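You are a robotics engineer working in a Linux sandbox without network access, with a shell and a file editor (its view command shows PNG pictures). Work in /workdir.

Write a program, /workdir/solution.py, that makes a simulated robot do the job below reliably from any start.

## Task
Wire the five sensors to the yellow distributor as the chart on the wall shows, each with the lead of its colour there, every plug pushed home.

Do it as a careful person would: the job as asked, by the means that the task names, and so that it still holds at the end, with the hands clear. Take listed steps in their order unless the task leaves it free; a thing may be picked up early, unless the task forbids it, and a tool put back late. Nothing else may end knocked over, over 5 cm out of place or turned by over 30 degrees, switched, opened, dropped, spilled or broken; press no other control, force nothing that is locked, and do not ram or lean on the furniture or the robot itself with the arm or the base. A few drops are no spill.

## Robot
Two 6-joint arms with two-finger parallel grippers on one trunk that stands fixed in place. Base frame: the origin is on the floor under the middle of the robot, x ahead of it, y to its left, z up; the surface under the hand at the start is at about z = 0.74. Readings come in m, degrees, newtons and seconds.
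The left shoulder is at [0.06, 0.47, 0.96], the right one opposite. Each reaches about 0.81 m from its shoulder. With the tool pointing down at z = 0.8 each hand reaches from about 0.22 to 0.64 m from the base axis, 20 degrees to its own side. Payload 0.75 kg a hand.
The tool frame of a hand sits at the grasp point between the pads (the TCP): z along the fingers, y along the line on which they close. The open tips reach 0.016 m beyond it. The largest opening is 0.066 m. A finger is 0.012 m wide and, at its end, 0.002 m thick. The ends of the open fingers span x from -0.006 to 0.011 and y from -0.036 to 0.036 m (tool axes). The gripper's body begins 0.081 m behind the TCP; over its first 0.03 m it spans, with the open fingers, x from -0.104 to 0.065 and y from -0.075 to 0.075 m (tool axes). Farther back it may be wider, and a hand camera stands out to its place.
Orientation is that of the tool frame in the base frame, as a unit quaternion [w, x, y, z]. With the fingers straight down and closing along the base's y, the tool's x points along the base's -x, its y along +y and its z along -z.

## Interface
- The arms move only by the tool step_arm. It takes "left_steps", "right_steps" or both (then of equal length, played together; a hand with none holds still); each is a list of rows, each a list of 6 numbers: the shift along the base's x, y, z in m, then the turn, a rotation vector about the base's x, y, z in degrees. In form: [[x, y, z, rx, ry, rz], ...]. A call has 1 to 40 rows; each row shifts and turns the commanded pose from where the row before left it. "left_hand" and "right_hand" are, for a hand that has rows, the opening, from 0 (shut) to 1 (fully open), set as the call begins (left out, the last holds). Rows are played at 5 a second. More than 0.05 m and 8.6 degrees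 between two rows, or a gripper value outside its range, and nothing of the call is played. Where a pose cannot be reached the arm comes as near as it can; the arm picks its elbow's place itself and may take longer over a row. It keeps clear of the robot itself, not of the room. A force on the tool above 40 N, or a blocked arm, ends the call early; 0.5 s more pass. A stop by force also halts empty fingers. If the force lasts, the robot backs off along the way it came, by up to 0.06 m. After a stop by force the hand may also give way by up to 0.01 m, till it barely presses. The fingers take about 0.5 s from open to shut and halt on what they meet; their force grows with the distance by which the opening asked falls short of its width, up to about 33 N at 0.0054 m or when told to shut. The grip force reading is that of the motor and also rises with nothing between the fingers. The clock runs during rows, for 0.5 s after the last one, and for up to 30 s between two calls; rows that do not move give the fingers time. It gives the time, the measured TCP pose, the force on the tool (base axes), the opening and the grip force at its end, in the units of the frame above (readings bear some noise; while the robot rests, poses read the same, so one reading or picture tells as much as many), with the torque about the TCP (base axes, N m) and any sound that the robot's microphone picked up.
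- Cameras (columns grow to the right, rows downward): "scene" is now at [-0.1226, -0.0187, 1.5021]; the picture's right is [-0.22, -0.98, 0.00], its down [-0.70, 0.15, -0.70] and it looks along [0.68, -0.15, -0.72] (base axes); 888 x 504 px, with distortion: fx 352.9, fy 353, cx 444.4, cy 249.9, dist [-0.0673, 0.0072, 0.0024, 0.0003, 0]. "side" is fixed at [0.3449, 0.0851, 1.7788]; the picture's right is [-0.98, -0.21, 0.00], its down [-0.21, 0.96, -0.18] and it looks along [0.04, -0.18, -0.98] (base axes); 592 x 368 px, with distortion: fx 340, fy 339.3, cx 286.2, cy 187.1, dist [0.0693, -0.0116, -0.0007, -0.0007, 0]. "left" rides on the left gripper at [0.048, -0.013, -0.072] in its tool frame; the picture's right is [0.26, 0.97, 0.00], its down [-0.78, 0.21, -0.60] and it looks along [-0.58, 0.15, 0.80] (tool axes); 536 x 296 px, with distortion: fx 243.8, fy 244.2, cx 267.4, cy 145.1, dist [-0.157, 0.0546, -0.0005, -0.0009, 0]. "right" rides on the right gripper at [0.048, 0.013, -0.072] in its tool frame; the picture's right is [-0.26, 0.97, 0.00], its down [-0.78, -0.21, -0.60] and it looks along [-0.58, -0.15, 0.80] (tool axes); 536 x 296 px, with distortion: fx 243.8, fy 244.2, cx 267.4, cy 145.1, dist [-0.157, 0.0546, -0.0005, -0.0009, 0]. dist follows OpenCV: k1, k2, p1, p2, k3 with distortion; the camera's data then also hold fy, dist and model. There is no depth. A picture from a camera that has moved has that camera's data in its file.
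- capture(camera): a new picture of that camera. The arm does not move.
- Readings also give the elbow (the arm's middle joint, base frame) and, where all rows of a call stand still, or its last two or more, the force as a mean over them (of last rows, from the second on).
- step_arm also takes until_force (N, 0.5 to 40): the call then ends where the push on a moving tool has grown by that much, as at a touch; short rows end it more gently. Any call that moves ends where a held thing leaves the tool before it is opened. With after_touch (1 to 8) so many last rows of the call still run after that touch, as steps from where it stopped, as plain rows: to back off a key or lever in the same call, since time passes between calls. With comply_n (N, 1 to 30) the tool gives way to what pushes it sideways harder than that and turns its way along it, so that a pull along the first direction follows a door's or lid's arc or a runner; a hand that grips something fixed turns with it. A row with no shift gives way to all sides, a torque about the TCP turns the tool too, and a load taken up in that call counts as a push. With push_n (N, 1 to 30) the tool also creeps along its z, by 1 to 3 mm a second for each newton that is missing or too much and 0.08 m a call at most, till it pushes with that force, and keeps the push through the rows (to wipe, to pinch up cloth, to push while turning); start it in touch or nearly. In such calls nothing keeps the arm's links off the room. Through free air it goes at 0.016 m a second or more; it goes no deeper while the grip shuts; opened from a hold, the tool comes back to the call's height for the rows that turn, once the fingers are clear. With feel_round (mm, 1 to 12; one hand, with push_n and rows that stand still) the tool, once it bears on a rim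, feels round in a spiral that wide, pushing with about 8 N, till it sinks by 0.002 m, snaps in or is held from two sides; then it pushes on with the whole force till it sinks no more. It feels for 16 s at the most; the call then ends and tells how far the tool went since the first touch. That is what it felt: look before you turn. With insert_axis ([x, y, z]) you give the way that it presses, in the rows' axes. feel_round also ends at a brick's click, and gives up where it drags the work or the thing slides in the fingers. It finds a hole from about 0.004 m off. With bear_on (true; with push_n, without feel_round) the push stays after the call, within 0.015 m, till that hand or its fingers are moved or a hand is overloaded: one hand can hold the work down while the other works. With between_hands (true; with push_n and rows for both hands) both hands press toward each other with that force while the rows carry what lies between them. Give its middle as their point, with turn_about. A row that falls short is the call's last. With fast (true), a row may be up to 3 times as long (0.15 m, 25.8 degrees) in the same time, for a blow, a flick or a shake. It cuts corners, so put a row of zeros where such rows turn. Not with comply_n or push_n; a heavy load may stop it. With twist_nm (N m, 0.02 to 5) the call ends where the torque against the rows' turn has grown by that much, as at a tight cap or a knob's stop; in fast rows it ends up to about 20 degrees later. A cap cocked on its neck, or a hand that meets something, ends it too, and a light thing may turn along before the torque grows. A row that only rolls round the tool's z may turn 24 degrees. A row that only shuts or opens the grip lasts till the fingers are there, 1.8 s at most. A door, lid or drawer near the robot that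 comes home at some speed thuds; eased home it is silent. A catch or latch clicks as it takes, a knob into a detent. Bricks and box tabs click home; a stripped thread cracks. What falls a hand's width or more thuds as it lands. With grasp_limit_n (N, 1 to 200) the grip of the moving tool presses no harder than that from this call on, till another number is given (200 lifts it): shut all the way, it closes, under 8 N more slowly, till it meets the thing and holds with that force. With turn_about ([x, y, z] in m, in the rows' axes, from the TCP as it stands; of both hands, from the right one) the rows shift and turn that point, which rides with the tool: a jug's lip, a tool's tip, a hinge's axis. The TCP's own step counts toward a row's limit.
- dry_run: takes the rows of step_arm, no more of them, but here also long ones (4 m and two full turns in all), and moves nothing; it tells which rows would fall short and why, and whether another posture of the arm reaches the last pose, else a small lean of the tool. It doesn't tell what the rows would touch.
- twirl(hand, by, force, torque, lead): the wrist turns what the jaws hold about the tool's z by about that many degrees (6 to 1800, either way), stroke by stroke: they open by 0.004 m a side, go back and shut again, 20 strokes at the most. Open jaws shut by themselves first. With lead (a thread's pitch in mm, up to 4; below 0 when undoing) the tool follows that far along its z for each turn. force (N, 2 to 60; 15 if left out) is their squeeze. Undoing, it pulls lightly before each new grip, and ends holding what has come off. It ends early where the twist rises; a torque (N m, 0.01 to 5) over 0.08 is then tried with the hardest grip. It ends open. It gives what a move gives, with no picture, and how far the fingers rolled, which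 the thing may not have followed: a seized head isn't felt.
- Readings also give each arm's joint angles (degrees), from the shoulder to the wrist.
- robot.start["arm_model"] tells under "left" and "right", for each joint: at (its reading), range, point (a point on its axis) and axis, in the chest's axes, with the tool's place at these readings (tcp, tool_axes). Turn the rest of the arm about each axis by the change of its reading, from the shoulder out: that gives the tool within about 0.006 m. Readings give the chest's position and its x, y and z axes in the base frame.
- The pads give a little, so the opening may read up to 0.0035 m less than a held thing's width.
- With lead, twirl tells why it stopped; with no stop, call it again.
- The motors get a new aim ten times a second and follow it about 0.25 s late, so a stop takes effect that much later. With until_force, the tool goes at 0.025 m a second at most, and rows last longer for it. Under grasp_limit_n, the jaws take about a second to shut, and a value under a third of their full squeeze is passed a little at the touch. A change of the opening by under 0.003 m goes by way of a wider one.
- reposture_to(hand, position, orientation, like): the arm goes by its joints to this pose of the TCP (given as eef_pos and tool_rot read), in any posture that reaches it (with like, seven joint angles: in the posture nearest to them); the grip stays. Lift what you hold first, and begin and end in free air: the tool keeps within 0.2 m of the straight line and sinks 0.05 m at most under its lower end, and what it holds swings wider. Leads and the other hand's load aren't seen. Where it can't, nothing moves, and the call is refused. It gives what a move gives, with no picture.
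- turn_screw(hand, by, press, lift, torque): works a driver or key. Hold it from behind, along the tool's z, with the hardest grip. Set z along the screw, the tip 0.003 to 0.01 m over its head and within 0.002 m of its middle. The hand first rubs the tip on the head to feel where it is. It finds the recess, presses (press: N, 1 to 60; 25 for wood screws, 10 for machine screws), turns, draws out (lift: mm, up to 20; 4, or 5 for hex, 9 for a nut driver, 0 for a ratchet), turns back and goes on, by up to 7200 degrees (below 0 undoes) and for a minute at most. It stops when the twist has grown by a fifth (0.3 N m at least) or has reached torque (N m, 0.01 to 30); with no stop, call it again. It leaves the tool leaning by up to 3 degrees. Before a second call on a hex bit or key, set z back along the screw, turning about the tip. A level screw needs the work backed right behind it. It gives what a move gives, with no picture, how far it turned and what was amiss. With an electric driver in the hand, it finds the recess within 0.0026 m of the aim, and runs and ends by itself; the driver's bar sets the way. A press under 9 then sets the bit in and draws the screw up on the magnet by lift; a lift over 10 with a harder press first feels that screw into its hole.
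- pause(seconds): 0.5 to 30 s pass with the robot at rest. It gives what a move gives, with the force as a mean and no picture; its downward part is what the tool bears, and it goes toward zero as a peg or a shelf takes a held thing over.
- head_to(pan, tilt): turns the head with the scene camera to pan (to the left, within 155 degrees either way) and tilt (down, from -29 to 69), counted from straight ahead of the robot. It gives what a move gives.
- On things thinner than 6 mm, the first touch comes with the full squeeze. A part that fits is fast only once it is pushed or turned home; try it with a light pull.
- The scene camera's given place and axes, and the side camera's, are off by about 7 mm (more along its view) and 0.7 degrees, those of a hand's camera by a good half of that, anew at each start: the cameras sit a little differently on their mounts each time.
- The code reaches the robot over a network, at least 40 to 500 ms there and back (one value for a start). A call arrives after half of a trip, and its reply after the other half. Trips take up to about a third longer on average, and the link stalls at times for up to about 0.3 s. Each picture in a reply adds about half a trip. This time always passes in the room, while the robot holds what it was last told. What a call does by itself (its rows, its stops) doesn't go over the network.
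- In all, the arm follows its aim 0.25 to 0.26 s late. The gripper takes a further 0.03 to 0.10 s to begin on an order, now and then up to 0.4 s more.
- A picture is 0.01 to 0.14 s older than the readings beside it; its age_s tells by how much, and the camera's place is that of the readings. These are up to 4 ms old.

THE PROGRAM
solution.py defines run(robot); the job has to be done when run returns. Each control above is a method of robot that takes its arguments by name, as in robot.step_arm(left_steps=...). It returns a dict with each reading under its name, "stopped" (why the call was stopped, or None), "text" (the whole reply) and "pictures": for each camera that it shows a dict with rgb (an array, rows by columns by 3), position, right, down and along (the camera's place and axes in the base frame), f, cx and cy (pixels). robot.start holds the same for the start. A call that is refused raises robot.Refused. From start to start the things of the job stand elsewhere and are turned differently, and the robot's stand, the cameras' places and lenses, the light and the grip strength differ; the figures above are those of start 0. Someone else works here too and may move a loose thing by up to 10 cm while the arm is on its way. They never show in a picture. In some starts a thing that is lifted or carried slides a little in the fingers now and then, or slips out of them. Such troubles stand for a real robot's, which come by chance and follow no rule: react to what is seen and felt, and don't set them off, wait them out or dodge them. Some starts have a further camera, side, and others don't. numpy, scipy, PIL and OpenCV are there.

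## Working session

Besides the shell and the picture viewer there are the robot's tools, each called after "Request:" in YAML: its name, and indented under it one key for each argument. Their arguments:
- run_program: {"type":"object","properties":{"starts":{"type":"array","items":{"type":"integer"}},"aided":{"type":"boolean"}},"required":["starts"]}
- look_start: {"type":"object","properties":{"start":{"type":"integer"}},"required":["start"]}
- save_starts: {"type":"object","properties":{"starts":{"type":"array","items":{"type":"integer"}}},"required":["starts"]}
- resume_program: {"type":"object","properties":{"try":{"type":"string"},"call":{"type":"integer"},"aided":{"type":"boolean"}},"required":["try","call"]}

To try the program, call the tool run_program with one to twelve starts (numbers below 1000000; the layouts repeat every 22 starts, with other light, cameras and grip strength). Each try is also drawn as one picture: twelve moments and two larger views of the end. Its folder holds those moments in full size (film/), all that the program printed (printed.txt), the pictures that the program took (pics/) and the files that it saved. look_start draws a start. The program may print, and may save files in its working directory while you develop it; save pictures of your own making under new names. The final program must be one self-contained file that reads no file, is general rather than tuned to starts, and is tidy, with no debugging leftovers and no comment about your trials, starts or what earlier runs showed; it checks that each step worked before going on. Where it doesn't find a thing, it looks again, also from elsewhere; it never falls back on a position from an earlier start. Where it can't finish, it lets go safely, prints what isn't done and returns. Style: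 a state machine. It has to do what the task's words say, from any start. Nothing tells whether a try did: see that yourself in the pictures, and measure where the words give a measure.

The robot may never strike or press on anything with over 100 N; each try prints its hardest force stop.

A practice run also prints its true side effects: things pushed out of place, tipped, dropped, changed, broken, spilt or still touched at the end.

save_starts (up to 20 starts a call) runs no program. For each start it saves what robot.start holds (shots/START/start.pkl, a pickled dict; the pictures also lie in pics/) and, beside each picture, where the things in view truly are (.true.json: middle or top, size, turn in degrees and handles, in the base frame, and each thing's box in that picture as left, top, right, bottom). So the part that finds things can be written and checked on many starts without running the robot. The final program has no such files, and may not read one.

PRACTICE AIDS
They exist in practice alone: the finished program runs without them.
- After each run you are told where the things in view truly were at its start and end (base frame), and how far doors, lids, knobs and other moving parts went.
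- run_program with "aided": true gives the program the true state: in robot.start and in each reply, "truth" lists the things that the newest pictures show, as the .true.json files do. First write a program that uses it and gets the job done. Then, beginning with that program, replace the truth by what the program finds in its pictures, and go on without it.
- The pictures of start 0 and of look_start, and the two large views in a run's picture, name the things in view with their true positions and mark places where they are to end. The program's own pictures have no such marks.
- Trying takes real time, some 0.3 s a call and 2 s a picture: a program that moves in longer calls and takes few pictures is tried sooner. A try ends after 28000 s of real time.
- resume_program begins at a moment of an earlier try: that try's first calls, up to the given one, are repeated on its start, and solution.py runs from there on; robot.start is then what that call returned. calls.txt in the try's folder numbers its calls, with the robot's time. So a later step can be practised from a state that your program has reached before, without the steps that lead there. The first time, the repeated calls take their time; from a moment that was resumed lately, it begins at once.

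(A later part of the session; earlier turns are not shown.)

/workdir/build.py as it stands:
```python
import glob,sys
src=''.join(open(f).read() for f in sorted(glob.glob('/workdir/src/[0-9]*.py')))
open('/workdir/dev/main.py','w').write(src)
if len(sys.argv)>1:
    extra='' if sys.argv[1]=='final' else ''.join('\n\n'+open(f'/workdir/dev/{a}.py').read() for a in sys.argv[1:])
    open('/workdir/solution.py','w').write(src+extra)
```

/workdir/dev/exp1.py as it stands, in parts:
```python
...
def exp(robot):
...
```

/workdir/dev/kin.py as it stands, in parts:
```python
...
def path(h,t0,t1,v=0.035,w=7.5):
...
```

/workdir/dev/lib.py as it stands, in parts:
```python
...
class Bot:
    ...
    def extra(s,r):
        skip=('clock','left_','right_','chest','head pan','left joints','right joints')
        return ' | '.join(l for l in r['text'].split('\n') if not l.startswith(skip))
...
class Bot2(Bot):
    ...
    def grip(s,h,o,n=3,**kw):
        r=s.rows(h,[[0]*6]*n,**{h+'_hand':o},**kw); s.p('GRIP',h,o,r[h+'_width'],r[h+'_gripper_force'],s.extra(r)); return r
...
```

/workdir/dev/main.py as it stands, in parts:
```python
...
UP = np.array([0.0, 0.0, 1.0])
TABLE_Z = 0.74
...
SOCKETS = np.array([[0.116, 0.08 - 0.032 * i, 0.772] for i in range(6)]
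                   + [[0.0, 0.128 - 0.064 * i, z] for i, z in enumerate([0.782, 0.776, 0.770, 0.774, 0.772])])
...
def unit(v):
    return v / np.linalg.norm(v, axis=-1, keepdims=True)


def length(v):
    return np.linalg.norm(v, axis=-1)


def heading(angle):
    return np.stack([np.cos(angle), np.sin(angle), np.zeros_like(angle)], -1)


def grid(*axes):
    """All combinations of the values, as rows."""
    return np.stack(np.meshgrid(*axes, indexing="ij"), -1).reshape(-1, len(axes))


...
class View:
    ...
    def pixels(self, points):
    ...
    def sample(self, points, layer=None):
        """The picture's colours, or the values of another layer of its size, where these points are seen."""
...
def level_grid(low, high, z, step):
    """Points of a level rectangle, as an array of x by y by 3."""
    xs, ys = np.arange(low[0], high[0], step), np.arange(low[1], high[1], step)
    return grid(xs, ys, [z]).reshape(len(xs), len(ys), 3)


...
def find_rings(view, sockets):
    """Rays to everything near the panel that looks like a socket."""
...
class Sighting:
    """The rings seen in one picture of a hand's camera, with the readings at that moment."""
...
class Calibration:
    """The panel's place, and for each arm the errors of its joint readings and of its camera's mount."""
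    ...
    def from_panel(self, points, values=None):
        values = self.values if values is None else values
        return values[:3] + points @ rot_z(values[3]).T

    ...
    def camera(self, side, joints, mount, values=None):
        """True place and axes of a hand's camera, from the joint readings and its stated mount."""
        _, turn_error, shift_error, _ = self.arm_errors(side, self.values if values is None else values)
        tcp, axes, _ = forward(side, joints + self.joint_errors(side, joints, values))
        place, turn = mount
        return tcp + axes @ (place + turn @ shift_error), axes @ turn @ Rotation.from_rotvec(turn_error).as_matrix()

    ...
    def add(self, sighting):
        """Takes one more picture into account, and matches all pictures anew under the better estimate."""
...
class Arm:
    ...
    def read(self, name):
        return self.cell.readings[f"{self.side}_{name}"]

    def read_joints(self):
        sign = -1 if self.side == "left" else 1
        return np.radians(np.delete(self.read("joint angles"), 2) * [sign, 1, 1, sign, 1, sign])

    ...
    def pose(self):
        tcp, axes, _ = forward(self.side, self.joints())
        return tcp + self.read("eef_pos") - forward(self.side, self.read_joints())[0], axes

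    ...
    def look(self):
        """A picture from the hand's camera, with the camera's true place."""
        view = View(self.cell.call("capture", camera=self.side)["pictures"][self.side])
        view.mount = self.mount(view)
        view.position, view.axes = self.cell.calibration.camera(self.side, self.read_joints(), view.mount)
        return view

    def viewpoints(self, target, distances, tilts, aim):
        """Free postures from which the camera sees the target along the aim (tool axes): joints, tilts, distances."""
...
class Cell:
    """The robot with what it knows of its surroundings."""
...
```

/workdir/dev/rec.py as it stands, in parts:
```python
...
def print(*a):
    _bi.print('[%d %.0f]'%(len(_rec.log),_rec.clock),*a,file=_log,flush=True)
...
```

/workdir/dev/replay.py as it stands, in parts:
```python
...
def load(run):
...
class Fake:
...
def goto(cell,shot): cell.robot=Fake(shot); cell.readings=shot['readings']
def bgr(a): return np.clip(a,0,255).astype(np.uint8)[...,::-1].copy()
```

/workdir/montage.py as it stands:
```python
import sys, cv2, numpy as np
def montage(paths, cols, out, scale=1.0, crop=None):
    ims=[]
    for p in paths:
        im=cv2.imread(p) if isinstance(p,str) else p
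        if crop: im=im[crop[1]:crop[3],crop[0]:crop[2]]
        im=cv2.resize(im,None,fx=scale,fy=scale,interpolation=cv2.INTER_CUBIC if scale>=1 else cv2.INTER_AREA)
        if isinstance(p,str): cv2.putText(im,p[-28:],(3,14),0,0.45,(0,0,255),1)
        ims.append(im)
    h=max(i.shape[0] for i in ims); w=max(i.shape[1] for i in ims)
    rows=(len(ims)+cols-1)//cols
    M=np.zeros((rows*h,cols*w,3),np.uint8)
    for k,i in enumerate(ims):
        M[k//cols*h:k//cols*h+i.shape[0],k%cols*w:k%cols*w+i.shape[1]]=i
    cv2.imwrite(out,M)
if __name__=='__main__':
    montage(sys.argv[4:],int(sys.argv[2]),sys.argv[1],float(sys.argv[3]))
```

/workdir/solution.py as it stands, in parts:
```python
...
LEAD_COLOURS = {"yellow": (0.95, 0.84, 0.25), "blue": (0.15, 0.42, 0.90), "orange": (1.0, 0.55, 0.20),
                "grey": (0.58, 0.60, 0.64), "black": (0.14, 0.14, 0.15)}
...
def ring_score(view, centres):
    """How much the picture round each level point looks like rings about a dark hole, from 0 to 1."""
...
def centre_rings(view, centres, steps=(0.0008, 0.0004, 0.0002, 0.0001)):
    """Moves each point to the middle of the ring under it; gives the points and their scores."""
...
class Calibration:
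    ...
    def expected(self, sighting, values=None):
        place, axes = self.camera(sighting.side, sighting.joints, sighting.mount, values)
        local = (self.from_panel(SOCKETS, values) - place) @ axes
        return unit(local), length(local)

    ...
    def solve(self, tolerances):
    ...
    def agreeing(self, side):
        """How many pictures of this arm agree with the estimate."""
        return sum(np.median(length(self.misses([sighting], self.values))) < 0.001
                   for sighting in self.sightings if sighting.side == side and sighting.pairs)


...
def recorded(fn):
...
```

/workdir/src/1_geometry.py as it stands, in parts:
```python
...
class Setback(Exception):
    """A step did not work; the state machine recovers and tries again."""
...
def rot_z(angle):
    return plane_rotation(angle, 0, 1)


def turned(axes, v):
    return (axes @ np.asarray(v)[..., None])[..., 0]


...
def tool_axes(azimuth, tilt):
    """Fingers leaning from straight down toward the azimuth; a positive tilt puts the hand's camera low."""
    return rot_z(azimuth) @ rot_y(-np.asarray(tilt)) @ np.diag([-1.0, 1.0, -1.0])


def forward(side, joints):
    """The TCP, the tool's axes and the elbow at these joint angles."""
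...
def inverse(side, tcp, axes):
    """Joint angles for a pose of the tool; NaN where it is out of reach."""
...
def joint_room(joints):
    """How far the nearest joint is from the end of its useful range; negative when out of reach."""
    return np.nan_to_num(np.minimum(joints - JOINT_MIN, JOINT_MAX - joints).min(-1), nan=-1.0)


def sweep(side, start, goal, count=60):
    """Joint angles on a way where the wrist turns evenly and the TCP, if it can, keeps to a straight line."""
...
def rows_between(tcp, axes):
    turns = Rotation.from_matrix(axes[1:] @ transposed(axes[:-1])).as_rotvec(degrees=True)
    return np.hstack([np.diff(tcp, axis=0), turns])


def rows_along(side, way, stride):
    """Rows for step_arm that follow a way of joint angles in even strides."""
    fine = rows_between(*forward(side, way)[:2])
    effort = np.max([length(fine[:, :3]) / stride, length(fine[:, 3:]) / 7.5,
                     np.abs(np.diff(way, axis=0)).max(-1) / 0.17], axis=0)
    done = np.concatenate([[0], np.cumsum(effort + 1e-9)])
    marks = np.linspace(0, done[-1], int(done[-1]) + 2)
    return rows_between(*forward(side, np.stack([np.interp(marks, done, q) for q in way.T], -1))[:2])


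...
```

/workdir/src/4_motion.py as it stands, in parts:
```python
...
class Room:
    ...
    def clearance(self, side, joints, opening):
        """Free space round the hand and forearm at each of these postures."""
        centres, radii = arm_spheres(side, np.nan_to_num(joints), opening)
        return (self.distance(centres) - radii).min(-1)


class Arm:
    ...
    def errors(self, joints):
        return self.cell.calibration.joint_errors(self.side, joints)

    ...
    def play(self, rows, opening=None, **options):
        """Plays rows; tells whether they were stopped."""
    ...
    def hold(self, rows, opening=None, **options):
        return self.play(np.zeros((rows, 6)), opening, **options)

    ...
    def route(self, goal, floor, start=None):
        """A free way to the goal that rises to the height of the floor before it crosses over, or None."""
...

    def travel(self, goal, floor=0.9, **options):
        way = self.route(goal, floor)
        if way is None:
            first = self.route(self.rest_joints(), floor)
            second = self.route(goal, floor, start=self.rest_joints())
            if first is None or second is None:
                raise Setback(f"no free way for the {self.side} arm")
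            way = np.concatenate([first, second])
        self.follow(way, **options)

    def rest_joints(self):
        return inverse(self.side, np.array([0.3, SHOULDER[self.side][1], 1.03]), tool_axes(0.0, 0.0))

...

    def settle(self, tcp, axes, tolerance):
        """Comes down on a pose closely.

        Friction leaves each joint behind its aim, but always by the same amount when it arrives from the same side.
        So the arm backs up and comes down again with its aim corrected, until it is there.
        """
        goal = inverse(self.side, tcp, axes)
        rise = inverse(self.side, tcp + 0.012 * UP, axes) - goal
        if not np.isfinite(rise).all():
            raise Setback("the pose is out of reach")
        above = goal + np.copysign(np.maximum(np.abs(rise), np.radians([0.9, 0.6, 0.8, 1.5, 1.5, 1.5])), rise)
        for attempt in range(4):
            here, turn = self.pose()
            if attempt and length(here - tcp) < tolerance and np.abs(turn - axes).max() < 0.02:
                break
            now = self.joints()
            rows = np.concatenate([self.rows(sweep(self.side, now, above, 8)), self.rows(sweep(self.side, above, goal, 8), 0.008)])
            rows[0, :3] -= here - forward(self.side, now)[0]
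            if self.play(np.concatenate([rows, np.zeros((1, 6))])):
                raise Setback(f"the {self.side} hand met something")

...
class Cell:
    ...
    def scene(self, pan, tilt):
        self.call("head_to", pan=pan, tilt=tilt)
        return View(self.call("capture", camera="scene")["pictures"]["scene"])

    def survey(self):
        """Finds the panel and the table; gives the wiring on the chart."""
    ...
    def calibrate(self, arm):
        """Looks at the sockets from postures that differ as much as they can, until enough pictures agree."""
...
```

```bash
cd /workdir; cat > src/3_plugs.py <<'E'


# ---------------------------------------------------------------- seeing plugs

# A plug, counted from its tip: pin, metal collar, coloured body, strain relief.
PIN_END, COLLAR_END, BODY_END, PLUG_LENGTH = 0.009, 0.0162, 0.0355, 0.047
PIN_RADIUS, PLUG_RADIUS = 0.0025, 0.0057
LYING_Z = TABLE_Z + 0.006

# How surfaces look beside the table's green: log red/green, log blue/green, log brightness and its spread.
LOOKS = {"table": (0.0, 0.0, -0.15, 0.4), "plate": (0.22, 0.06, 0.2, 0.22), "yellow": (0.34, -1.15, -0.15, 0.45),
         "orange": (0.82, -0.82, -0.2, 0.45), "blue": (-0.38, 0.68, -0.45, 0.45), "grey": (0.13, 0.15, -0.22, 0.25),
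         "black": (0.13, 0.12, -1.2, 0.33)}


@dataclass
class Plug:
    """A plug's tip and the direction in which it points."""
    tip: np.ndarray
    direction: np.ndarray
    score: float = 0.0

    def at(self, station):
        return self.tip - station * self.direction

    def to_tool(self, tcp, axes):
        return Plug((self.tip - tcp) @ axes, self.direction @ axes, self.score)

    def from_tool(self, tcp, axes):
        return Plug(tcp + axes @ self.tip, axes @ self.direction, self.score)


def surface_layers(view):
    """For each kind of surface, how likely each pixel shows it; None if the picture shows no table."""
    image = cv2.GaussianBlur(view.image, (0, 0), 0.6) + 6
    red, green, blue = np.moveaxis(image, -1, 0)
    table = (green > 1.12 * red) & (green > 1.04 * blue) & (green < 1.45 * red) & (green > 60)
    if table.sum() < 500:
        return None
    ratio = image / np.median(image[table], axis=0)
    chroma = np.log(ratio[..., 0] / ratio[..., 1]) + 1j * np.log(ratio[..., 2] / ratio[..., 1])
    brightness = np.log(ratio.mean(-1))
    noise = 0.025 + 1.5 / image.mean(-1)
    layers = {}
    for name, (redness, blueness, level, spread) in LOOKS.items():
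        hue = complex(redness, blueness)
        off = (chroma - hue) * np.exp(-1j * np.angle(hue))
        misfit = ((off.real / (noise + 0.25 * abs(hue))) ** 2 + (off.imag / (noise + 0.08 * abs(hue))) ** 2
                  + ((brightness - level) / spread) ** 2)
        layers[name] = np.exp(-0.5 * misfit)
    total = sum(layers.values()) + 0.004
    layers = {name: (layer / total).astype(np.float32) for name, layer in layers.items()}
    layers["metal"] = np.exp(-0.5 * (np.abs(chroma - complex(0.19, 0.12)) / (noise + 0.06)) ** 2).astype(np.float32)
    return layers


def plug_frame(view, tips, directions):
    """For each plug pose, rows of: backward along it, sideways in the picture, and toward the camera."""
    sideways = unit(np.cross(directions, tips - 0.02 * directions - view.position))
    return np.stack([-directions, sideways, np.cross(directions, sideways)], -2)


def colour_score(view, layers, colour, tips, directions):
    """How well the colours at each pose agree with a plug of this colour, from 0 to 1."""
    frames = plug_frame(view, tips, directions)

    def mean(name, stations, offsets):
        points = tips[:, None] + grid(stations, offsets, [0.0]) @ frames
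        return view.sample(points, layers[name] * view.visible).mean(1)

    along_body = np.linspace(0.02, 0.032, 4)
    body = mean(colour, along_body, [-0.0035, 0, 0.0035])
    flanks = mean(colour, along_body, [-0.0095, 0.0095])
    waist = mean(colour, [0.043, 0.047], [-0.006, 0.006])
    tail = mean(colour, [0.038, 0.042, 0.046, 0.05], [0])
    metal = (2 * mean("metal", [0.011, 0.014], [-0.003, 0, 0.003]) + mean("metal", [0.003, 0.006], [0])) / 3
    ahead = np.maximum(mean(colour, [-0.01, -0.007, -0.004], [0]), mean(colour, [0.002, 0.005], [-0.0058, 0.0058]))
    stained = 0 if colour == "grey" else mean(colour, [0.011, 0.014], [-0.003, 0, 0.003])
    return (body * (1 - flanks) * (1 - 0.6 * waist) * (0.3 + 0.7 * tail) * (0.3 + 0.7 * metal)
            * (1 - 0.8 * ahead) * (1 - 0.5 * stained))


def plug_outline():
    """The edges of a plug as weights, points and outward normals, in the axes of plug_frame."""
    edges = []
    share = np.linspace(0, 1, 5)[:, None]
    for sign in (-1, 1):
        for weight, first, last in ((1.0, (0.003, PIN_RADIUS), (PIN_END - 0.0015, PIN_RADIUS)),
                                    (1.0, (PIN_END + 0.001, PLUG_RADIUS), (COLLAR_END - 0.001, PLUG_RADIUS)),
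                                    (0.8, (COLLAR_END + 0.001, PLUG_RADIUS), (0.025, PLUG_RADIUS)),
                                    (0.8, (0.026, PLUG_RADIUS), (BODY_END - 0.001, PLUG_RADIUS)),
                                    (0.7, (BODY_END + 0.003, 0.0036), (PLUG_LENGTH - 0.002, 0.0028))):
            line = np.array(first) + share * (np.array(last) - first)
            edges.append((weight, np.c_[line[:, 0], sign * line[:, 1], np.zeros(5)], np.tile([0, sign, 0], (5, 1))))
        for station, outward in ((PIN_END, -1), (BODY_END, 1)):
            corner = np.c_[np.full(5, station), sign * np.linspace(0.0042, 0.0052, 5), np.zeros(5)]
            edges.append((0.4, corner, np.tile([outward, 0, 0], (5, 1))))
    angles = np.linspace(-0.9, 0.9, 5)
    dome = np.c_[-np.cos(angles), np.sin(angles), np.zeros(5)]
    edges.append((1.3, PIN_RADIUS * (dome + [1, 0, 0]), dome))
    seam = np.c_[np.full(5, COLLAR_END), PLUG_RADIUS * np.sin(angles), PLUG_RADIUS * np.cos(angles)]
    edges.append((1.5, seam, np.tile([1, 0, 0], (5, 1))))
    return [np.array(column, float) for column in zip(*edges)]


def fit_plug(view, guess, shifts, turns, prior=0.03):
    """Lays the plug's outline on the edges in the picture.

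    The plug may leave the guess by the given shifts and by turns about its body, each a vector whose length is the
    likely size of that error.
    """
    weights, points, normals = plug_outline()
    shading = np.log(cv2.GaussianBlur(view.image, (0, 0), 0.6) + 25)
    pixel = length(guess.tip - view.position) / view.focal[0]
    shifts, turns = np.array(shifts), np.array(turns)

    def poses(values):
        directions = unit(guess.direction + np.cross(values[:, len(shifts):] @ turns, guess.direction))
        return guess.at(0.024) + values[:, :len(shifts)] @ shifts + 0.024 * directions, directions

    def contrast(values, reach):
        tips, directions = poses(values)
        frames = plug_frame(view, tips, directions)[:, None]
        inner, outer = (view.sample(tips[:, None, None] + (points + step * normals) @ frames, shading).mean(2)
                        for step in (-reach, reach))
        return np.log1p(length(inner - outer) / 0.12) @ weights / weights.sum()

    random = np.random.default_rng(0)
    spread = np.full(len(shifts) + len(turns), 1.0)
    best = np.zeros((1, len(spread)))
    for stage, count in enumerate([1500, 700, 400, 300, 200, 200, 200]):
        values = np.concatenate([best, best[random.integers(len(best), size=count)]
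                                 + spread * random.standard_normal((count, len(spread)))])
        scores = contrast(values, max(pixel, 0.001 * 0.75 ** stage)) - prior * (values ** 2).sum(1) / 2
        best = values[np.argsort(-scores)[:max(4, 24 - 5 * stage)]]
        spread = np.minimum(0.55 * spread, 0.3) if stage < 2 else np.maximum(0.5 * spread, 0.7 * best.std(0))
    tips, directions = poses(best[:1])
    return Plug(tips[0], directions[0], contrast(best[:1], pixel)[0])


def fit_lying(view, guess, sway=0.003):
    sideways = unit(np.cross(UP, guess.direction))
    return fit_plug(view, guess, [sway * guess.direction, sway * sideways, 0.0015 * UP], [0.15 * UP, 0.04 * sideways])


def lying_plugs(view, colour, low, high):
    """Plugs of this colour that seem to lie flat within the rectangle, the likeliest first."""
    layers = surface_layers(view)
    points = level_grid(low, high, LYING_Z, 0.002)
    if layers is None or min(points.shape[:2]) < 10:
        return []
    patch = view.sample(points, layers[colour] * view.visible)
    core = cv2.GaussianBlur(patch, (0, 0), 1.5)
    blobs = np.where(core > 0.45, core - cv2.GaussianBlur(patch, (0, 0), 5), 0)
    order = np.argsort(-blobs.ravel())[:min(400, (blobs > 0.12).sum())]
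    if not len(order):
        return []
    directions = np.tile(heading(np.radians(np.arange(0, 360, 12))), (len(order), 1))
    middles = np.repeat(points.reshape(-1, 3)[order], 30, axis=0)
    tips = middles + 0.026 * directions
    scores = colour_score(view, layers, colour, tips, directions)
    plugs = []
    while len(plugs) < 4 and scores.max() > 0.12:
        best = scores.argmax()
        plugs.append(Plug(tips[best], directions[best], scores[best]))
        scores = np.where(length(middles - middles[best]) < 0.011, 0, scores)
    return plugs


def finger_mask(view, tcp, axes, width):
    """The pixels that the fingers cover."""
    mask = np.zeros(view.visible.shape, np.uint8)
    wedge = [(x, y, 0.017) for x in (-0.007, 0.007) for y in (0, 0.003)]
    wedge += [(x, y, z) for x in (-0.016, 0.017) for y, z in ((0, -0.055), (0.036, -0.04))]
    knuckle = grid([-0.02, 0.021], [0.002, 0.062], [-0.034, -0.06])
    for corners in (np.array(wedge), knuckle):
        lines = corners[:, None, None] + np.linspace(0, 1, 9)[:, None] * (corners - corners[:, None])[:, :, None]
        for sign in (-1, 1):
            points = (lines.reshape(-1, 3) + [0, width / 2, 0]) * [1, sign, 1]
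            cv2.fillConvexPoly(mask, cv2.convexHull(view.pixels(tcp + points @ axes.T).astype(np.int32)), 1)
    return cv2.dilate(mask, np.ones((5, 5))) > 0
E
python - <<'E'
s=open('/workdir/src/4_motion.py').read()
s=s.replace('''view.mount)
        return view
''','''view.mount)
        view.visible[finger_mask(view, *self.pose(), self.read("width"))] = 0
        return view
''')
open('/workdir/src/4_motion.py','w').write(s)
E
python build.py; cat >> dev/replay.py <<'E'
def draw(v,plug,size=70,scale=3,text=''):
    import main
    w,P,N=main.plug_outline(); F=main.plug_frame(v,plug.tip[None],plug.direction[None])[0]; px=v.pixels(plug.tip+P.reshape(-1,3)@F)
    c=v.pixels(plug.at(0.024)); half=max(size*0.25,0.034*v.focal[0]/np.linalg.norm(plug.at(0.024)-v.position)); k=size*scale/2/half
    A=np.array([[k,0,size*scale/2-k*c[0]],[0,k,size*scale/2-k*c[1]]]); im=cv2.warpAffine(bgr(255*(v.image/255)**0.8),A,(size*scale,)*2,flags=cv2.INTER_CUBIC)
    for p in px@A[:,:2].T+A[:,2]: cv2.circle(im,(int(p[0]*16),int(p[1]*16)),10,(255,0,255),-1,cv2.LINE_AA,4)
    cv2.putText(im,text,(2,11),0,.38,(0,0,255)); return im
E
cat > tmp/t9.py <<'E'
import sys,time; sys.path.insert(0,'dev')
from replay import *
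from main import *
S,log,_=load('007_start0'); c=Cell(Fake(S[0])); c.calibration=Calibration(np.array([.37,-.0756]),0); arm=c.arms['left']
for s in S[1:10]:
    goto(c,s); v=arm.look(); c.calibration.add(Sighting('left',arm.read_joints(),v.mount,find_rings(v,c.calibration.from_panel(SOCKETS))))
ims=[]
for s in S[11:13]:
    goto(c,s); v=arm.look(); t=time.time(); ps=lying_plugs(v,'black',(0.2,0.1),(0.4,0.3)); t1=time.time(); print([(p.tip*1e3,round(p.score,2)) for p in ps])
    p=fit_lying(v,ps[0]); print(t1-t,time.time()-t1,p.tip*1e3,p.direction,p.score,p.to_tool(*arm.pose()).tip*1e3); ims.append(draw(v,p,100,3))
held=p.to_tool(*arm.pose()); held.tip[1]=0; held.direction[1]=0
for s in S[13:23]:
    goto(c,s); v=arm.look(); tcp,R=arm.pose()
    p=fit_plug(v,held.from_tool(tcp,R),[0.003*R[:,0],0.003*R[:,2],0.0007*R[:,1]],[0.1*R[:,1],0.02*np.cross(R[:,1],R@held.direction)]); h=p.to_tool(tcp,R)
    tr=max([t for t in s['truth'] if t['name']=='black plug'],key=lambda t:t['centre'][2])
    print(s['i'],h.tip*1e3,np.degrees(np.arctan2(h.direction[0],h.direction[2])).round(1),h.direction[1].round(3),round(p.score,2),(p.at(0.024)-tr['centre'])*1e3,np.degrees(np.arccos(-p.direction[2])).round(1),tr['tilt']); ims.append(draw(v,p,100,3))
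montage(ims[:10],5,'tmp/a.png',1)
E
python tmp/t9.py
```

```text
[(array([264., 218., 746.]), np.float32(0.7)), (array([276.57, 210.59, 746.  ]), np.float32(0.32)), (array([348., 220., 746.]), np.float32(0.16))]
0.02952408790588379 0.04556083679199219 [262.93 216.27 745.09] [-1.   -0.04 -0.02] 1.5499242278245782 [-1.72 -2.3  29.17]
[(array([262., 216., 746.]), np.float32(0.63)), (array([274.57, 210.59, 746.  ]), np.float32(0.39)), (array([340., 220., 746.]), np.float32(0.17))]
0.02489161491394043 0.043888092041015625 [263.08 216.23 744.42] [-1.   -0.05 -0.03] 1.4763334033580926 [ 7.18 -2.97 18.88]
42 [ 2.79  0.81 23.78] 40.3 0.035 1.57 [16.72 -2.7  -4.95] 82.3 91
44 [ 6.2   0.86 21.06] 48.0 0.038 1.77 [16.22 -2.3  -4.73] 90.4 91
50 [10.11 -0.31 16.55] 53.6 0.015 1.84 [15.11 -3.49  0.63] 5.1 2
59 [ 9.3  -0.01 17.04] 51.5 0.023 1.65 [15.44 -3.12  0.1 ] 2.6 1
70 [10.38  0.08 16.59] 53.2 0.015 1.81 [14.93 -3.78  0.57] 4.7 2
73 [ 9.   -0.33 16.81] 56.2 0.015 1.61 [15.55 -4.34  0.94] 7.1 10
84 [ 8.69 -0.27 16.86] 56.8 0.017 1.76 [16.19 -3.72  0.57] 8.1 10
87 [ 8.82 -0.2  16.74] 56.5 0.013 1.61 [16.71 -4.11  1.07] 6.9 9
92 [ 8.81 -0.14 16.23] 57.5 0.015 1.72 [15.73 -3.76  0.86] 9.0 10
95 [ 9.62  0.17 14.92] 58.0 0.02 1.67 [15.43 -3.55  1.35] 8.5 9
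```

View /workdir/tmp/a.png

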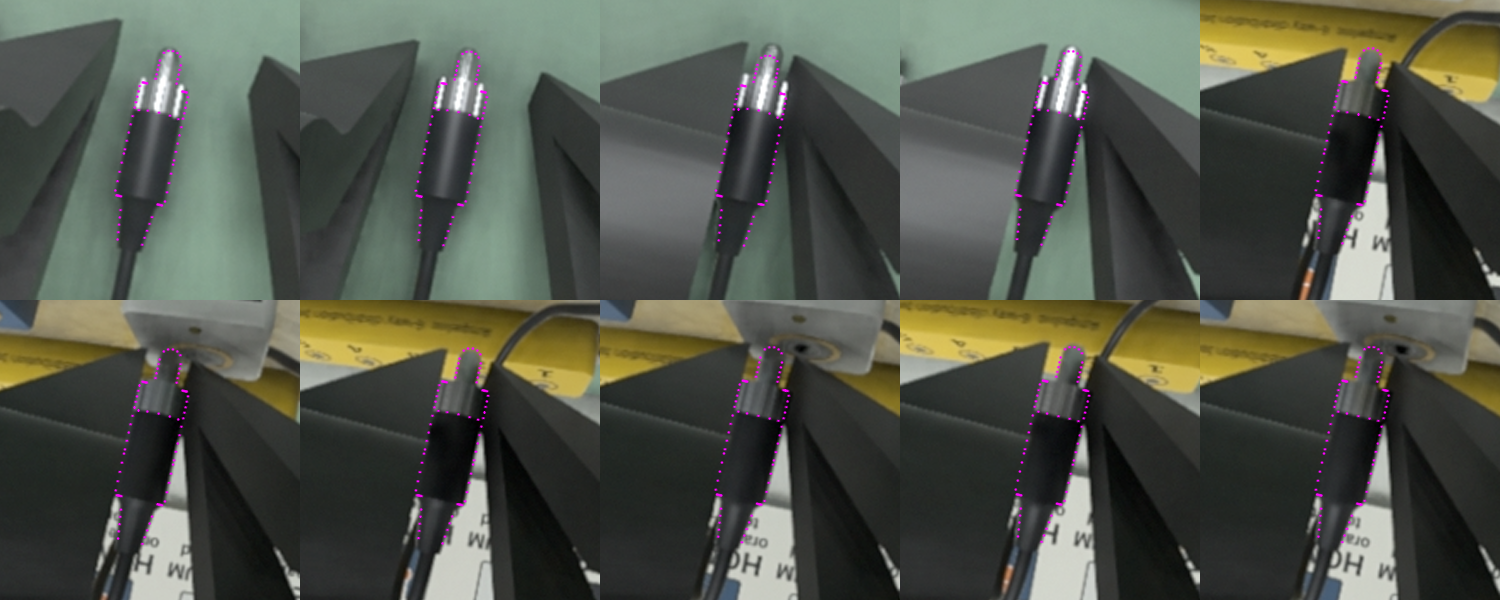

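```bash
cd /workdir; python - <<'E'
s=open('/workdir/src/1_geometry.py').read()
s=s.replace('''    marks = np.linspace(0, done[-1], int(done[-1]) + 2)
''','''    count = 1
    while (strides := np.minimum(1, 0.35 * np.minimum(np.arange(1, count + 1), np.arange(count, 0, -1)))).sum() < done[-1]:
        count += 1
    marks = done[-1] * np.concatenate([[0], np.cumsum(strides)]) / strides.sum()
''').replace('in even strides."""','with a soft start and end."""')
open('/workdir/src/1_geometry.py','w').write(s)
s=open('/workdir/src/4_motion.py').read()
a=s.index('    def travel(');b=s.index('    def rest_joints')
s=s[:a]+'''    def travel(self, goal, floor=0.9, stride=0.035, **options):
        """Goes to a posture by a free way; after a stop it tries once more, slowly."""
        for pace in (stride, stride / 2):
            way = self.route(goal, floor)
            if way is None:
                first = self.route(self.rest_joints(), floor)
                second = self.route(goal, floor, start=self.rest_joints())
                if first is None or second is None:
                    raise Setback(f"no free way for the {self.side} arm")
                way = np.concatenate([first, second])
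            if not self.play(self.rows(way, pace), **options):
                return
        raise Setback(f"the {self.side} arm was stopped on its way")

'''+s[b:]
s=s.replace('''            rows = np.concatenate([self.rows(sweep(self.side, now, above, 8)), self.rows(sweep(self.side, above, goal, 8), 0.008)])
            rows[0, :3] -= here - forward(self.side, now)[0]
''','''            stops = np.concatenate([np.linspace(now, above, int(length(tcp - here) / 0.015) + 2),
                                    np.linspace(above, goal, 4)[1:]])
            rows = rows_between(*forward(self.side, stops - self.errors(stops))[:2])
            rows[0, :3] -= here - forward(self.side, now)[0]
''')
open('/workdir/src/4_motion.py','w').write(s)
s=open('/workdir/src/1_geometry.py').read()
s=s.replace("length(fine[:, 3:]) / 7.5,\n                     np.abs(np.diff(way, axis=0)).max(-1) / 0.17]","length(fine[:, 3:]) / (215 * stride),\n                     np.abs(np.diff(way, axis=0)).max(-1) / (5 * stride)]")
open('/workdir/src/1_geometry.py','w').write(s)
E
cat > src/5_skills.py <<'E'


# ---------------------------------------------------------------- handling plugs

SLANT = np.radians(42)
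GRIP_STATION = 0.0245
FINGER_END = np.array([0.0, 0.0, 0.016])
GRIP_OPENING = 0.026


@dataclass
class Grip:
    """A way to take a lying plug: the fingers lean toward its tip; the camera is on the tip's side unless flipped."""
    arm: Arm
    lean: float
    flipped: bool = False
    skew: float = 0.0

    def pose(self, tips, directions):
        yaw = np.arctan2(directions[..., 1], directions[..., 0]) + self.skew
        axes = tool_axes(yaw, self.lean) if self.flipped else tool_axes(yaw + np.pi, -self.lean)
        finger_end = tips - GRIP_STATION * directions + 0.006 * (abs(np.sin(self.lean)) - 1) * UP
        return finger_end - axes @ FINGER_END, axes

    def ease(self, tips, directions):
        """How comfortably the arm can grip there and lift again; negative where it can't."""
        tcp, axes = self.pose(tips, directions)
        side = self.arm.side
        down, up = inverse(side, tcp, axes), inverse(side, tcp + 0.05 * UP, axes)
        room = np.minimum(joint_room(down), joint_room(up))
        space = self.arm.cell.room.clearance(side, np.stack([down, up]), GRIP_OPENING).min(0)
        return np.minimum(np.minimum(room / 0.25, (space - 0.002) / 0.008), 1)

    def nominal_hold(self):
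        """Where the plug will be in the tool's axes."""
        plug = Plug(np.zeros(3), heading(0.0))
        return plug.to_tool(*Grip(self.arm, self.lean, self.flipped).pose(plug.tip, plug.direction))


def upright_axes(held, azimuth):
    """Tool axes, facing the azimuth, in which the held plug points straight down."""
    axes = tool_axes(0.0, np.arctan2(held.direction[0], held.direction[2]))
    roll = Rotation.from_rotvec(np.cross(axes @ held.direction, -UP)).as_matrix()
    return rot_z(azimuth) @ roll @ axes


def insertion_options(arm, held, socket):
    """Azimuths from which the arm could push the held plug into the socket, and the ease of each."""
    azimuths = np.radians(np.arange(-130, 131, 5))
    axes = upright_axes(held, azimuths)
    seated = arm.cell.calibration.from_panel(SOCKETS[socket]) - PIN_END * UP - axes @ held.tip
    joints = inverse(arm.side, np.stack([seated, seated + 0.04 * UP, seated - 0.05 * axes[..., 2]]), axes)
    space = arm.cell.room.clearance(arm.side, joints[0], 0.02)
    ease = np.minimum(np.minimum(joint_room(joints).min(0) / 0.35, (space + 0.002) / 0.012), 1)
    return azimuths, ease


def near_plug(view, colour, expected, within):
    """The plug of this colour that lies near the expected one, or None."""
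    middle = expected.at(0.026)
    plugs = [plug for plug in lying_plugs(view, colour, middle - within - 0.02, middle + within + 0.02)
             if length((plug.at(0.026) - middle)[:2]) < within and plug.score > 0.2]
    if not plugs:
        return None
    return fit_lying(view, max(plugs, key=lambda plug: plug.score - 8 * length(plug.tip - expected.tip)))


def grip_plug(grip, colour, plug):
    """Comes down on the plug, guided by the hand's camera, and shuts the fingers; gives its place in the hand."""
    arm = grip.arm
    tcp, axes = grip.pose(plug.tip, plug.direction)
    arm.travel(inverse(arm.side, tcp + 0.03 * UP, axes), floor=0.83, opening=0.042)
    plug = near_plug(arm.look(), colour, plug, 0.025)
    if plug is None or grip.ease(plug.tip, plug.direction) < -0.3:
        raise Setback(f"the {colour} plug is not where it was seen")
    nominal = grip.nominal_hold()
    for _ in range(3):
        tcp, axes = grip.pose(plug.tip, plug.direction)
        arm.settle(tcp + 0.008 * UP, axes, 0.0015, opening=GRIP_OPENING)
        if not arm.shift(-0.026 * UP, stride=0.004, until_force=5):
            raise Setback("the fingers found no table")
        plug = fit_lying(arm.look(), plug, sway=0.002)
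        seen = plug.to_tool(*arm.pose())
        error = seen.at(GRIP_STATION) - nominal.at(GRIP_STATION)
        along = error @ nominal.direction
        print("grip error", error * 1e3, along * 1e3, "down", (arm.pose()[0] - tcp) * 1e3, plug.score)
        if abs(along) < 0.003 and abs(error[1]) < 0.005:
            break
    arm.hold(4, opening=0.0)
    if not 0.009 < arm.read("width") < 0.013:
        raise Setback(f"the fingers missed the {colour} plug")
    return Plug(nominal.tip + along * nominal.direction, nominal.direction)


def held_plug(arm, view, held):
    """Where the plug sits in the fingers now."""
    tcp, axes = arm.pose()
    guess = held.from_tool(tcp, axes)
    across = np.cross(axes[:, 1], guess.direction)
    plug = fit_plug(view, guess, [0.003 * guess.direction, 0.002 * across, 0.0007 * axes[:, 1]],
                    [0.07 * axes[:, 1], 0.015 * across])
    return plug.to_tool(tcp, axes)


def panel_shift(view, sockets):
    """By how much the sockets are seen off their places, and which of them show."""
    trials = sockets[:, None] + 0.001 * grid(np.arange(-5, 6), np.arange(-5, 6), [0])
    centres, scores = centre_rings(view, trials[np.arange(len(sockets)), ring_score(view, trials).argmax(1)])
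    shown = (scores > 0.45) & (length(sockets - view.position) < 0.22)
    rays = unit(centres - view.position)
    across = np.eye(3) - rays[:, :, None] * rays[:, None]
    shift = np.zeros(3)
    for tolerance in (0.004, 0.0015, 0.0007):
        misses = length(turned(across, centres - sockets - shift))
        weighted = across * (shown / (1 + (misses / tolerance) ** 2) ** 2 / 0.0003 ** 2)[:, None, None]
        shift = np.linalg.solve(weighted.sum(0) + np.eye(3) / 0.002 ** 2, turned(weighted, centres - sockets).sum(0))
    return shift, shown & (misses < 0.001)
E
sed -i 's/    def settle(self, tcp, axes, tolerance):/    def settle(self, tcp, axes, tolerance, **options):/; s/if self.play(np.concatenate(\[rows, np.zeros((1, 6))\])):/if self.play(np.concatenate([rows, np.zeros((1, 6))]), **options):/' src/4_motion.py
cat > dev/exp1.py <<'E'
def tplugs(name):
    return [t for t in _rec.truth if t['name']==name+' plug']
def exp(robot):
    c=Cell(robot); print(c.survey(),c.room.low,c.room.high); c.scene(-6,46); best=[]
    for n in LEAD_COLOURS:
      for t in tplugs(n):
        d=-heading(np.radians(t['yaw']+90)); p=Plug(np.array(t['centre'])+0.019*d,d); g=Grip(c.arms['right'],SLANT); best.append((g.ease(p.tip,p.direction)-abs(p.tip[0]-0.28),n,p,g))
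    _,n,p,g=max(best,key=lambda b:b[0]); arm=g.arm; c.calibrate(arm); print(n,c.calibration.values[:4],c.calibration.agreeing('right'),len(c.calibration.sightings))
    def show(s,p=None): print(s,(arm.pose()[0]-(0 if p is None else p))*1e3,arm.read('contact_force'),arm.read('width'))
    held=grip_plug(g,n,p); print(held); arm.shift(0.04*UP); print(held_plug(arm,arm.look(),held))
    for k,offs in ((9,([0,0],[0,0],[1.5,0],[0,1.5])),(4,([0,0],[-3,0],[0,-3]))):
      az,e=insertion_options(arm,held,k); print(e.round(1)); az=az[(e-0.1*abs(az)).argmax()]; R=upright_axes(held,az); S=c.calibration.from_panel(SOCKETS)
      arm.travel(inverse(arm.side,S[k]+0.02*UP-R@held.tip,R),floor=0.9)
      for off in offs:
        o=rot_z(az)@np.array([*off,0])*1e-3; print('=== offset',k,off,np.degrees(az))
        arm.settle(S[k]+0.02*UP-R@held.tip,R,0.004); v=arm.look(); h=held_plug(arm,v,held); sh,shown=panel_shift(v,S); print('held',h.tip*1e3,h.direction,h.score,'shift',sh*1e3,np.flatnonzero(shown))
        R=upright_axes(h,az); base=S[k]+sh-R@h.tip
        arm.settle(base+o+0.004*UP,R,0.0006); show('settled',base); v=arm.look(); h2=held_plug(arm,v,held);  sh,shown=panel_shift(v,S); print('held',h2.tip*1e3,h2.direction,h2.score,'shift',sh*1e3,np.flatnonzero(shown))
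        if len(_rec.extra)==0:
            _rec.extra['a']=1
            for i in range(10):
                st=arm.shift(-0.003*UP,stride=0.0016,until_force=25); show('step',base)
                if st or arm.read('contact_force')[2]>25: break
        else:
            arm.shift(-0.016*UP,stride=0.003,until_force=6); show('touch',base)
            arm.hold(5,push_n=18,feel_round=5,insert_axis=[0,0,-1]); show('felt',base)
        v=arm.look(); print(max(tplugs(n),key=lambda t:t['centre'][2])); h2=held_plug(arm,v,h); print('seated tip',(h2.from_tool(*arm.pose()).tip-S[k]-sh)*1e3,h2.direction)
        for i in range(14):
            arm.shift(0.005*UP,stride=0.0026); show('pull',base)
            if (arm.pose()[0]-base)[2]>0.002: break
run=recorded(exp)
E
python build.py rec exp1; python -c "import ast;ast.parse(open('solution.py').read())"
```

```text
(no output)
```

Request:
run_program:
  starts: [0,18]
  aided: true

```text
start 0: the program ran to its end; ended at 231 s after 160 calls; force stops 0; side effects: wp grey lead b is still touched; picture: runs/008_start0/film.png
truly, at the start (base frame, m): yellow lead middle [0.46, -0.347, 0.743]; yellow plug middle [0.387, -0.281, 0.746], turned -119.0 degrees; yellow plug middle [0.364, -0.321, 0.746], turned -119.0 degrees; blue lead middle [0.468, 0.192, 0.744]; blue plug middle [0.389, 0.253, 0.746], turned -115.0 degrees; blue plug middle [0.37, 0.211, 0.746], turned -114.0 degrees; orange lead middle [0.361, 0.098, 0.744]; orange plug middle [0.272, 0.056, 0.746], turned -55.0 degrees; orange plug middle [0.299, 0.018, 0.746], turned -54.0 degrees; grey lead middle [0.321, -0.325, 0.743]; grey plug middle [0.229, -0.279, 0.746], turned -79.0 degrees; grey plug middle [0.239, -0.324, 0.746], turned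 -79.0 degrees; black lead middle [0.368, 0.203, 0.743]; black plug middle [0.27, 0.22, 0.746], turned -86.0 degrees; black plug middle [0.273, 0.174, 0.746], turned -86.0 degrees
truly, at the end (base frame, m): yellow lead middle [0.46, -0.347, 0.743]; yellow plug middle [0.387, -0.281, 0.746], turned -119.0 degrees; yellow plug middle [0.364, -0.321, 0.746], turned -119.0 degrees; blue lead middle [0.468, 0.192, 0.744]; blue plug middle [0.389, 0.253, 0.746], turned -115.0 degrees; blue plug middle [0.37, 0.211, 0.746], turned -114.0 degrees; orange lead middle [0.361, 0.098, 0.744]; orange plug middle [0.272, 0.056, 0.746], turned -55.0 degrees; orange plug middle [0.299, 0.018, 0.746], turned -54.0 degrees; grey lead middle [0.454, -0.214, 0.807]; grey plug middle [0.334, -0.235, 0.751], turned 86.0 degrees; grey plug middle [0.487, -0.139, 0.803], turned -95.0 degrees; black lead middle [0.368, 0.203, 0.743]; black plug middle [0.27, 0.22, 0.746], turned -86.0 degrees; black plug middle [0.273, 0.174, 0.746], turned -86.0 degrees

start 18: the program ran to its end; ended at 350 s after 184 calls; force stops 0; side effects: wp grey lead a is still touched; picture: runs/008_start18/film.png
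truly, at the start (base frame, m): yellow lead middle [0.32, -0.167, 0.743]; yellow plug middle [0.257, -0.087, 0.746], turned -103.0 degrees; yellow plug middle [0.247, -0.132, 0.746], turned -103.0 degrees; blue lead middle [0.479, 0.352, 0.743]; blue plug middle [0.379, 0.341, 0.746], turned -71.0 degrees; blue plug middle [0.394, 0.298, 0.746], turned -71.0 degrees; orange lead middle [0.381, 0.183, 0.745]; orange plug middle [0.288, 0.176, 0.746], turned -84.0 degrees; orange plug middle [0.292, 0.131, 0.746], turned -83.0 degrees; grey lead middle [0.438, -0.273, 0.743]; grey plug middle [0.345, -0.309, 0.746], turned -56.0 degrees; grey plug middle [0.371, -0.347, 0.746], turned -56.0 degrees; black lead middle [0.321, 0.343, 0.743]; black plug middle [0.229, 0.311, 0.746], turned -62.0 degrees; black plug middle [0.251, 0.27, 0.746], turned -62.0 degrees
truly, at the end (base frame, m): yellow lead middle [0.32, -0.167, 0.743]; yellow plug middle [0.257, -0.087, 0.746], turned -103.0 degrees; yellow plug middle [0.247, -0.132, 0.746], turned -103.0 degrees; blue lead middle [0.479, 0.352, 0.743]; blue plug middle [0.379, 0.341, 0.746], turned -71.0 degrees; blue plug middle [0.394, 0.298, 0.746], turned -71.0 degrees; orange lead middle [0.381, 0.183, 0.745]; orange plug middle [0.288, 0.176, 0.746], turned -84.0 degrees; orange plug middle [0.292, 0.131, 0.746], turned -83.0 degrees; grey lead middle [0.548, -0.077, 0.766]; grey plug middle [0.485, -0.069, 0.804], turned -80.0 degrees; grey plug middle [0.459, -0.164, 0.747], turned -50.0 degrees; black lead middle [0.321, 0.343, 0.743]; black plug middle [0.229, 0.311, 0.746], turned -62.0 degrees; black plug middle [0.251, 0.27, 0.746], turned -62.0 degrees
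```

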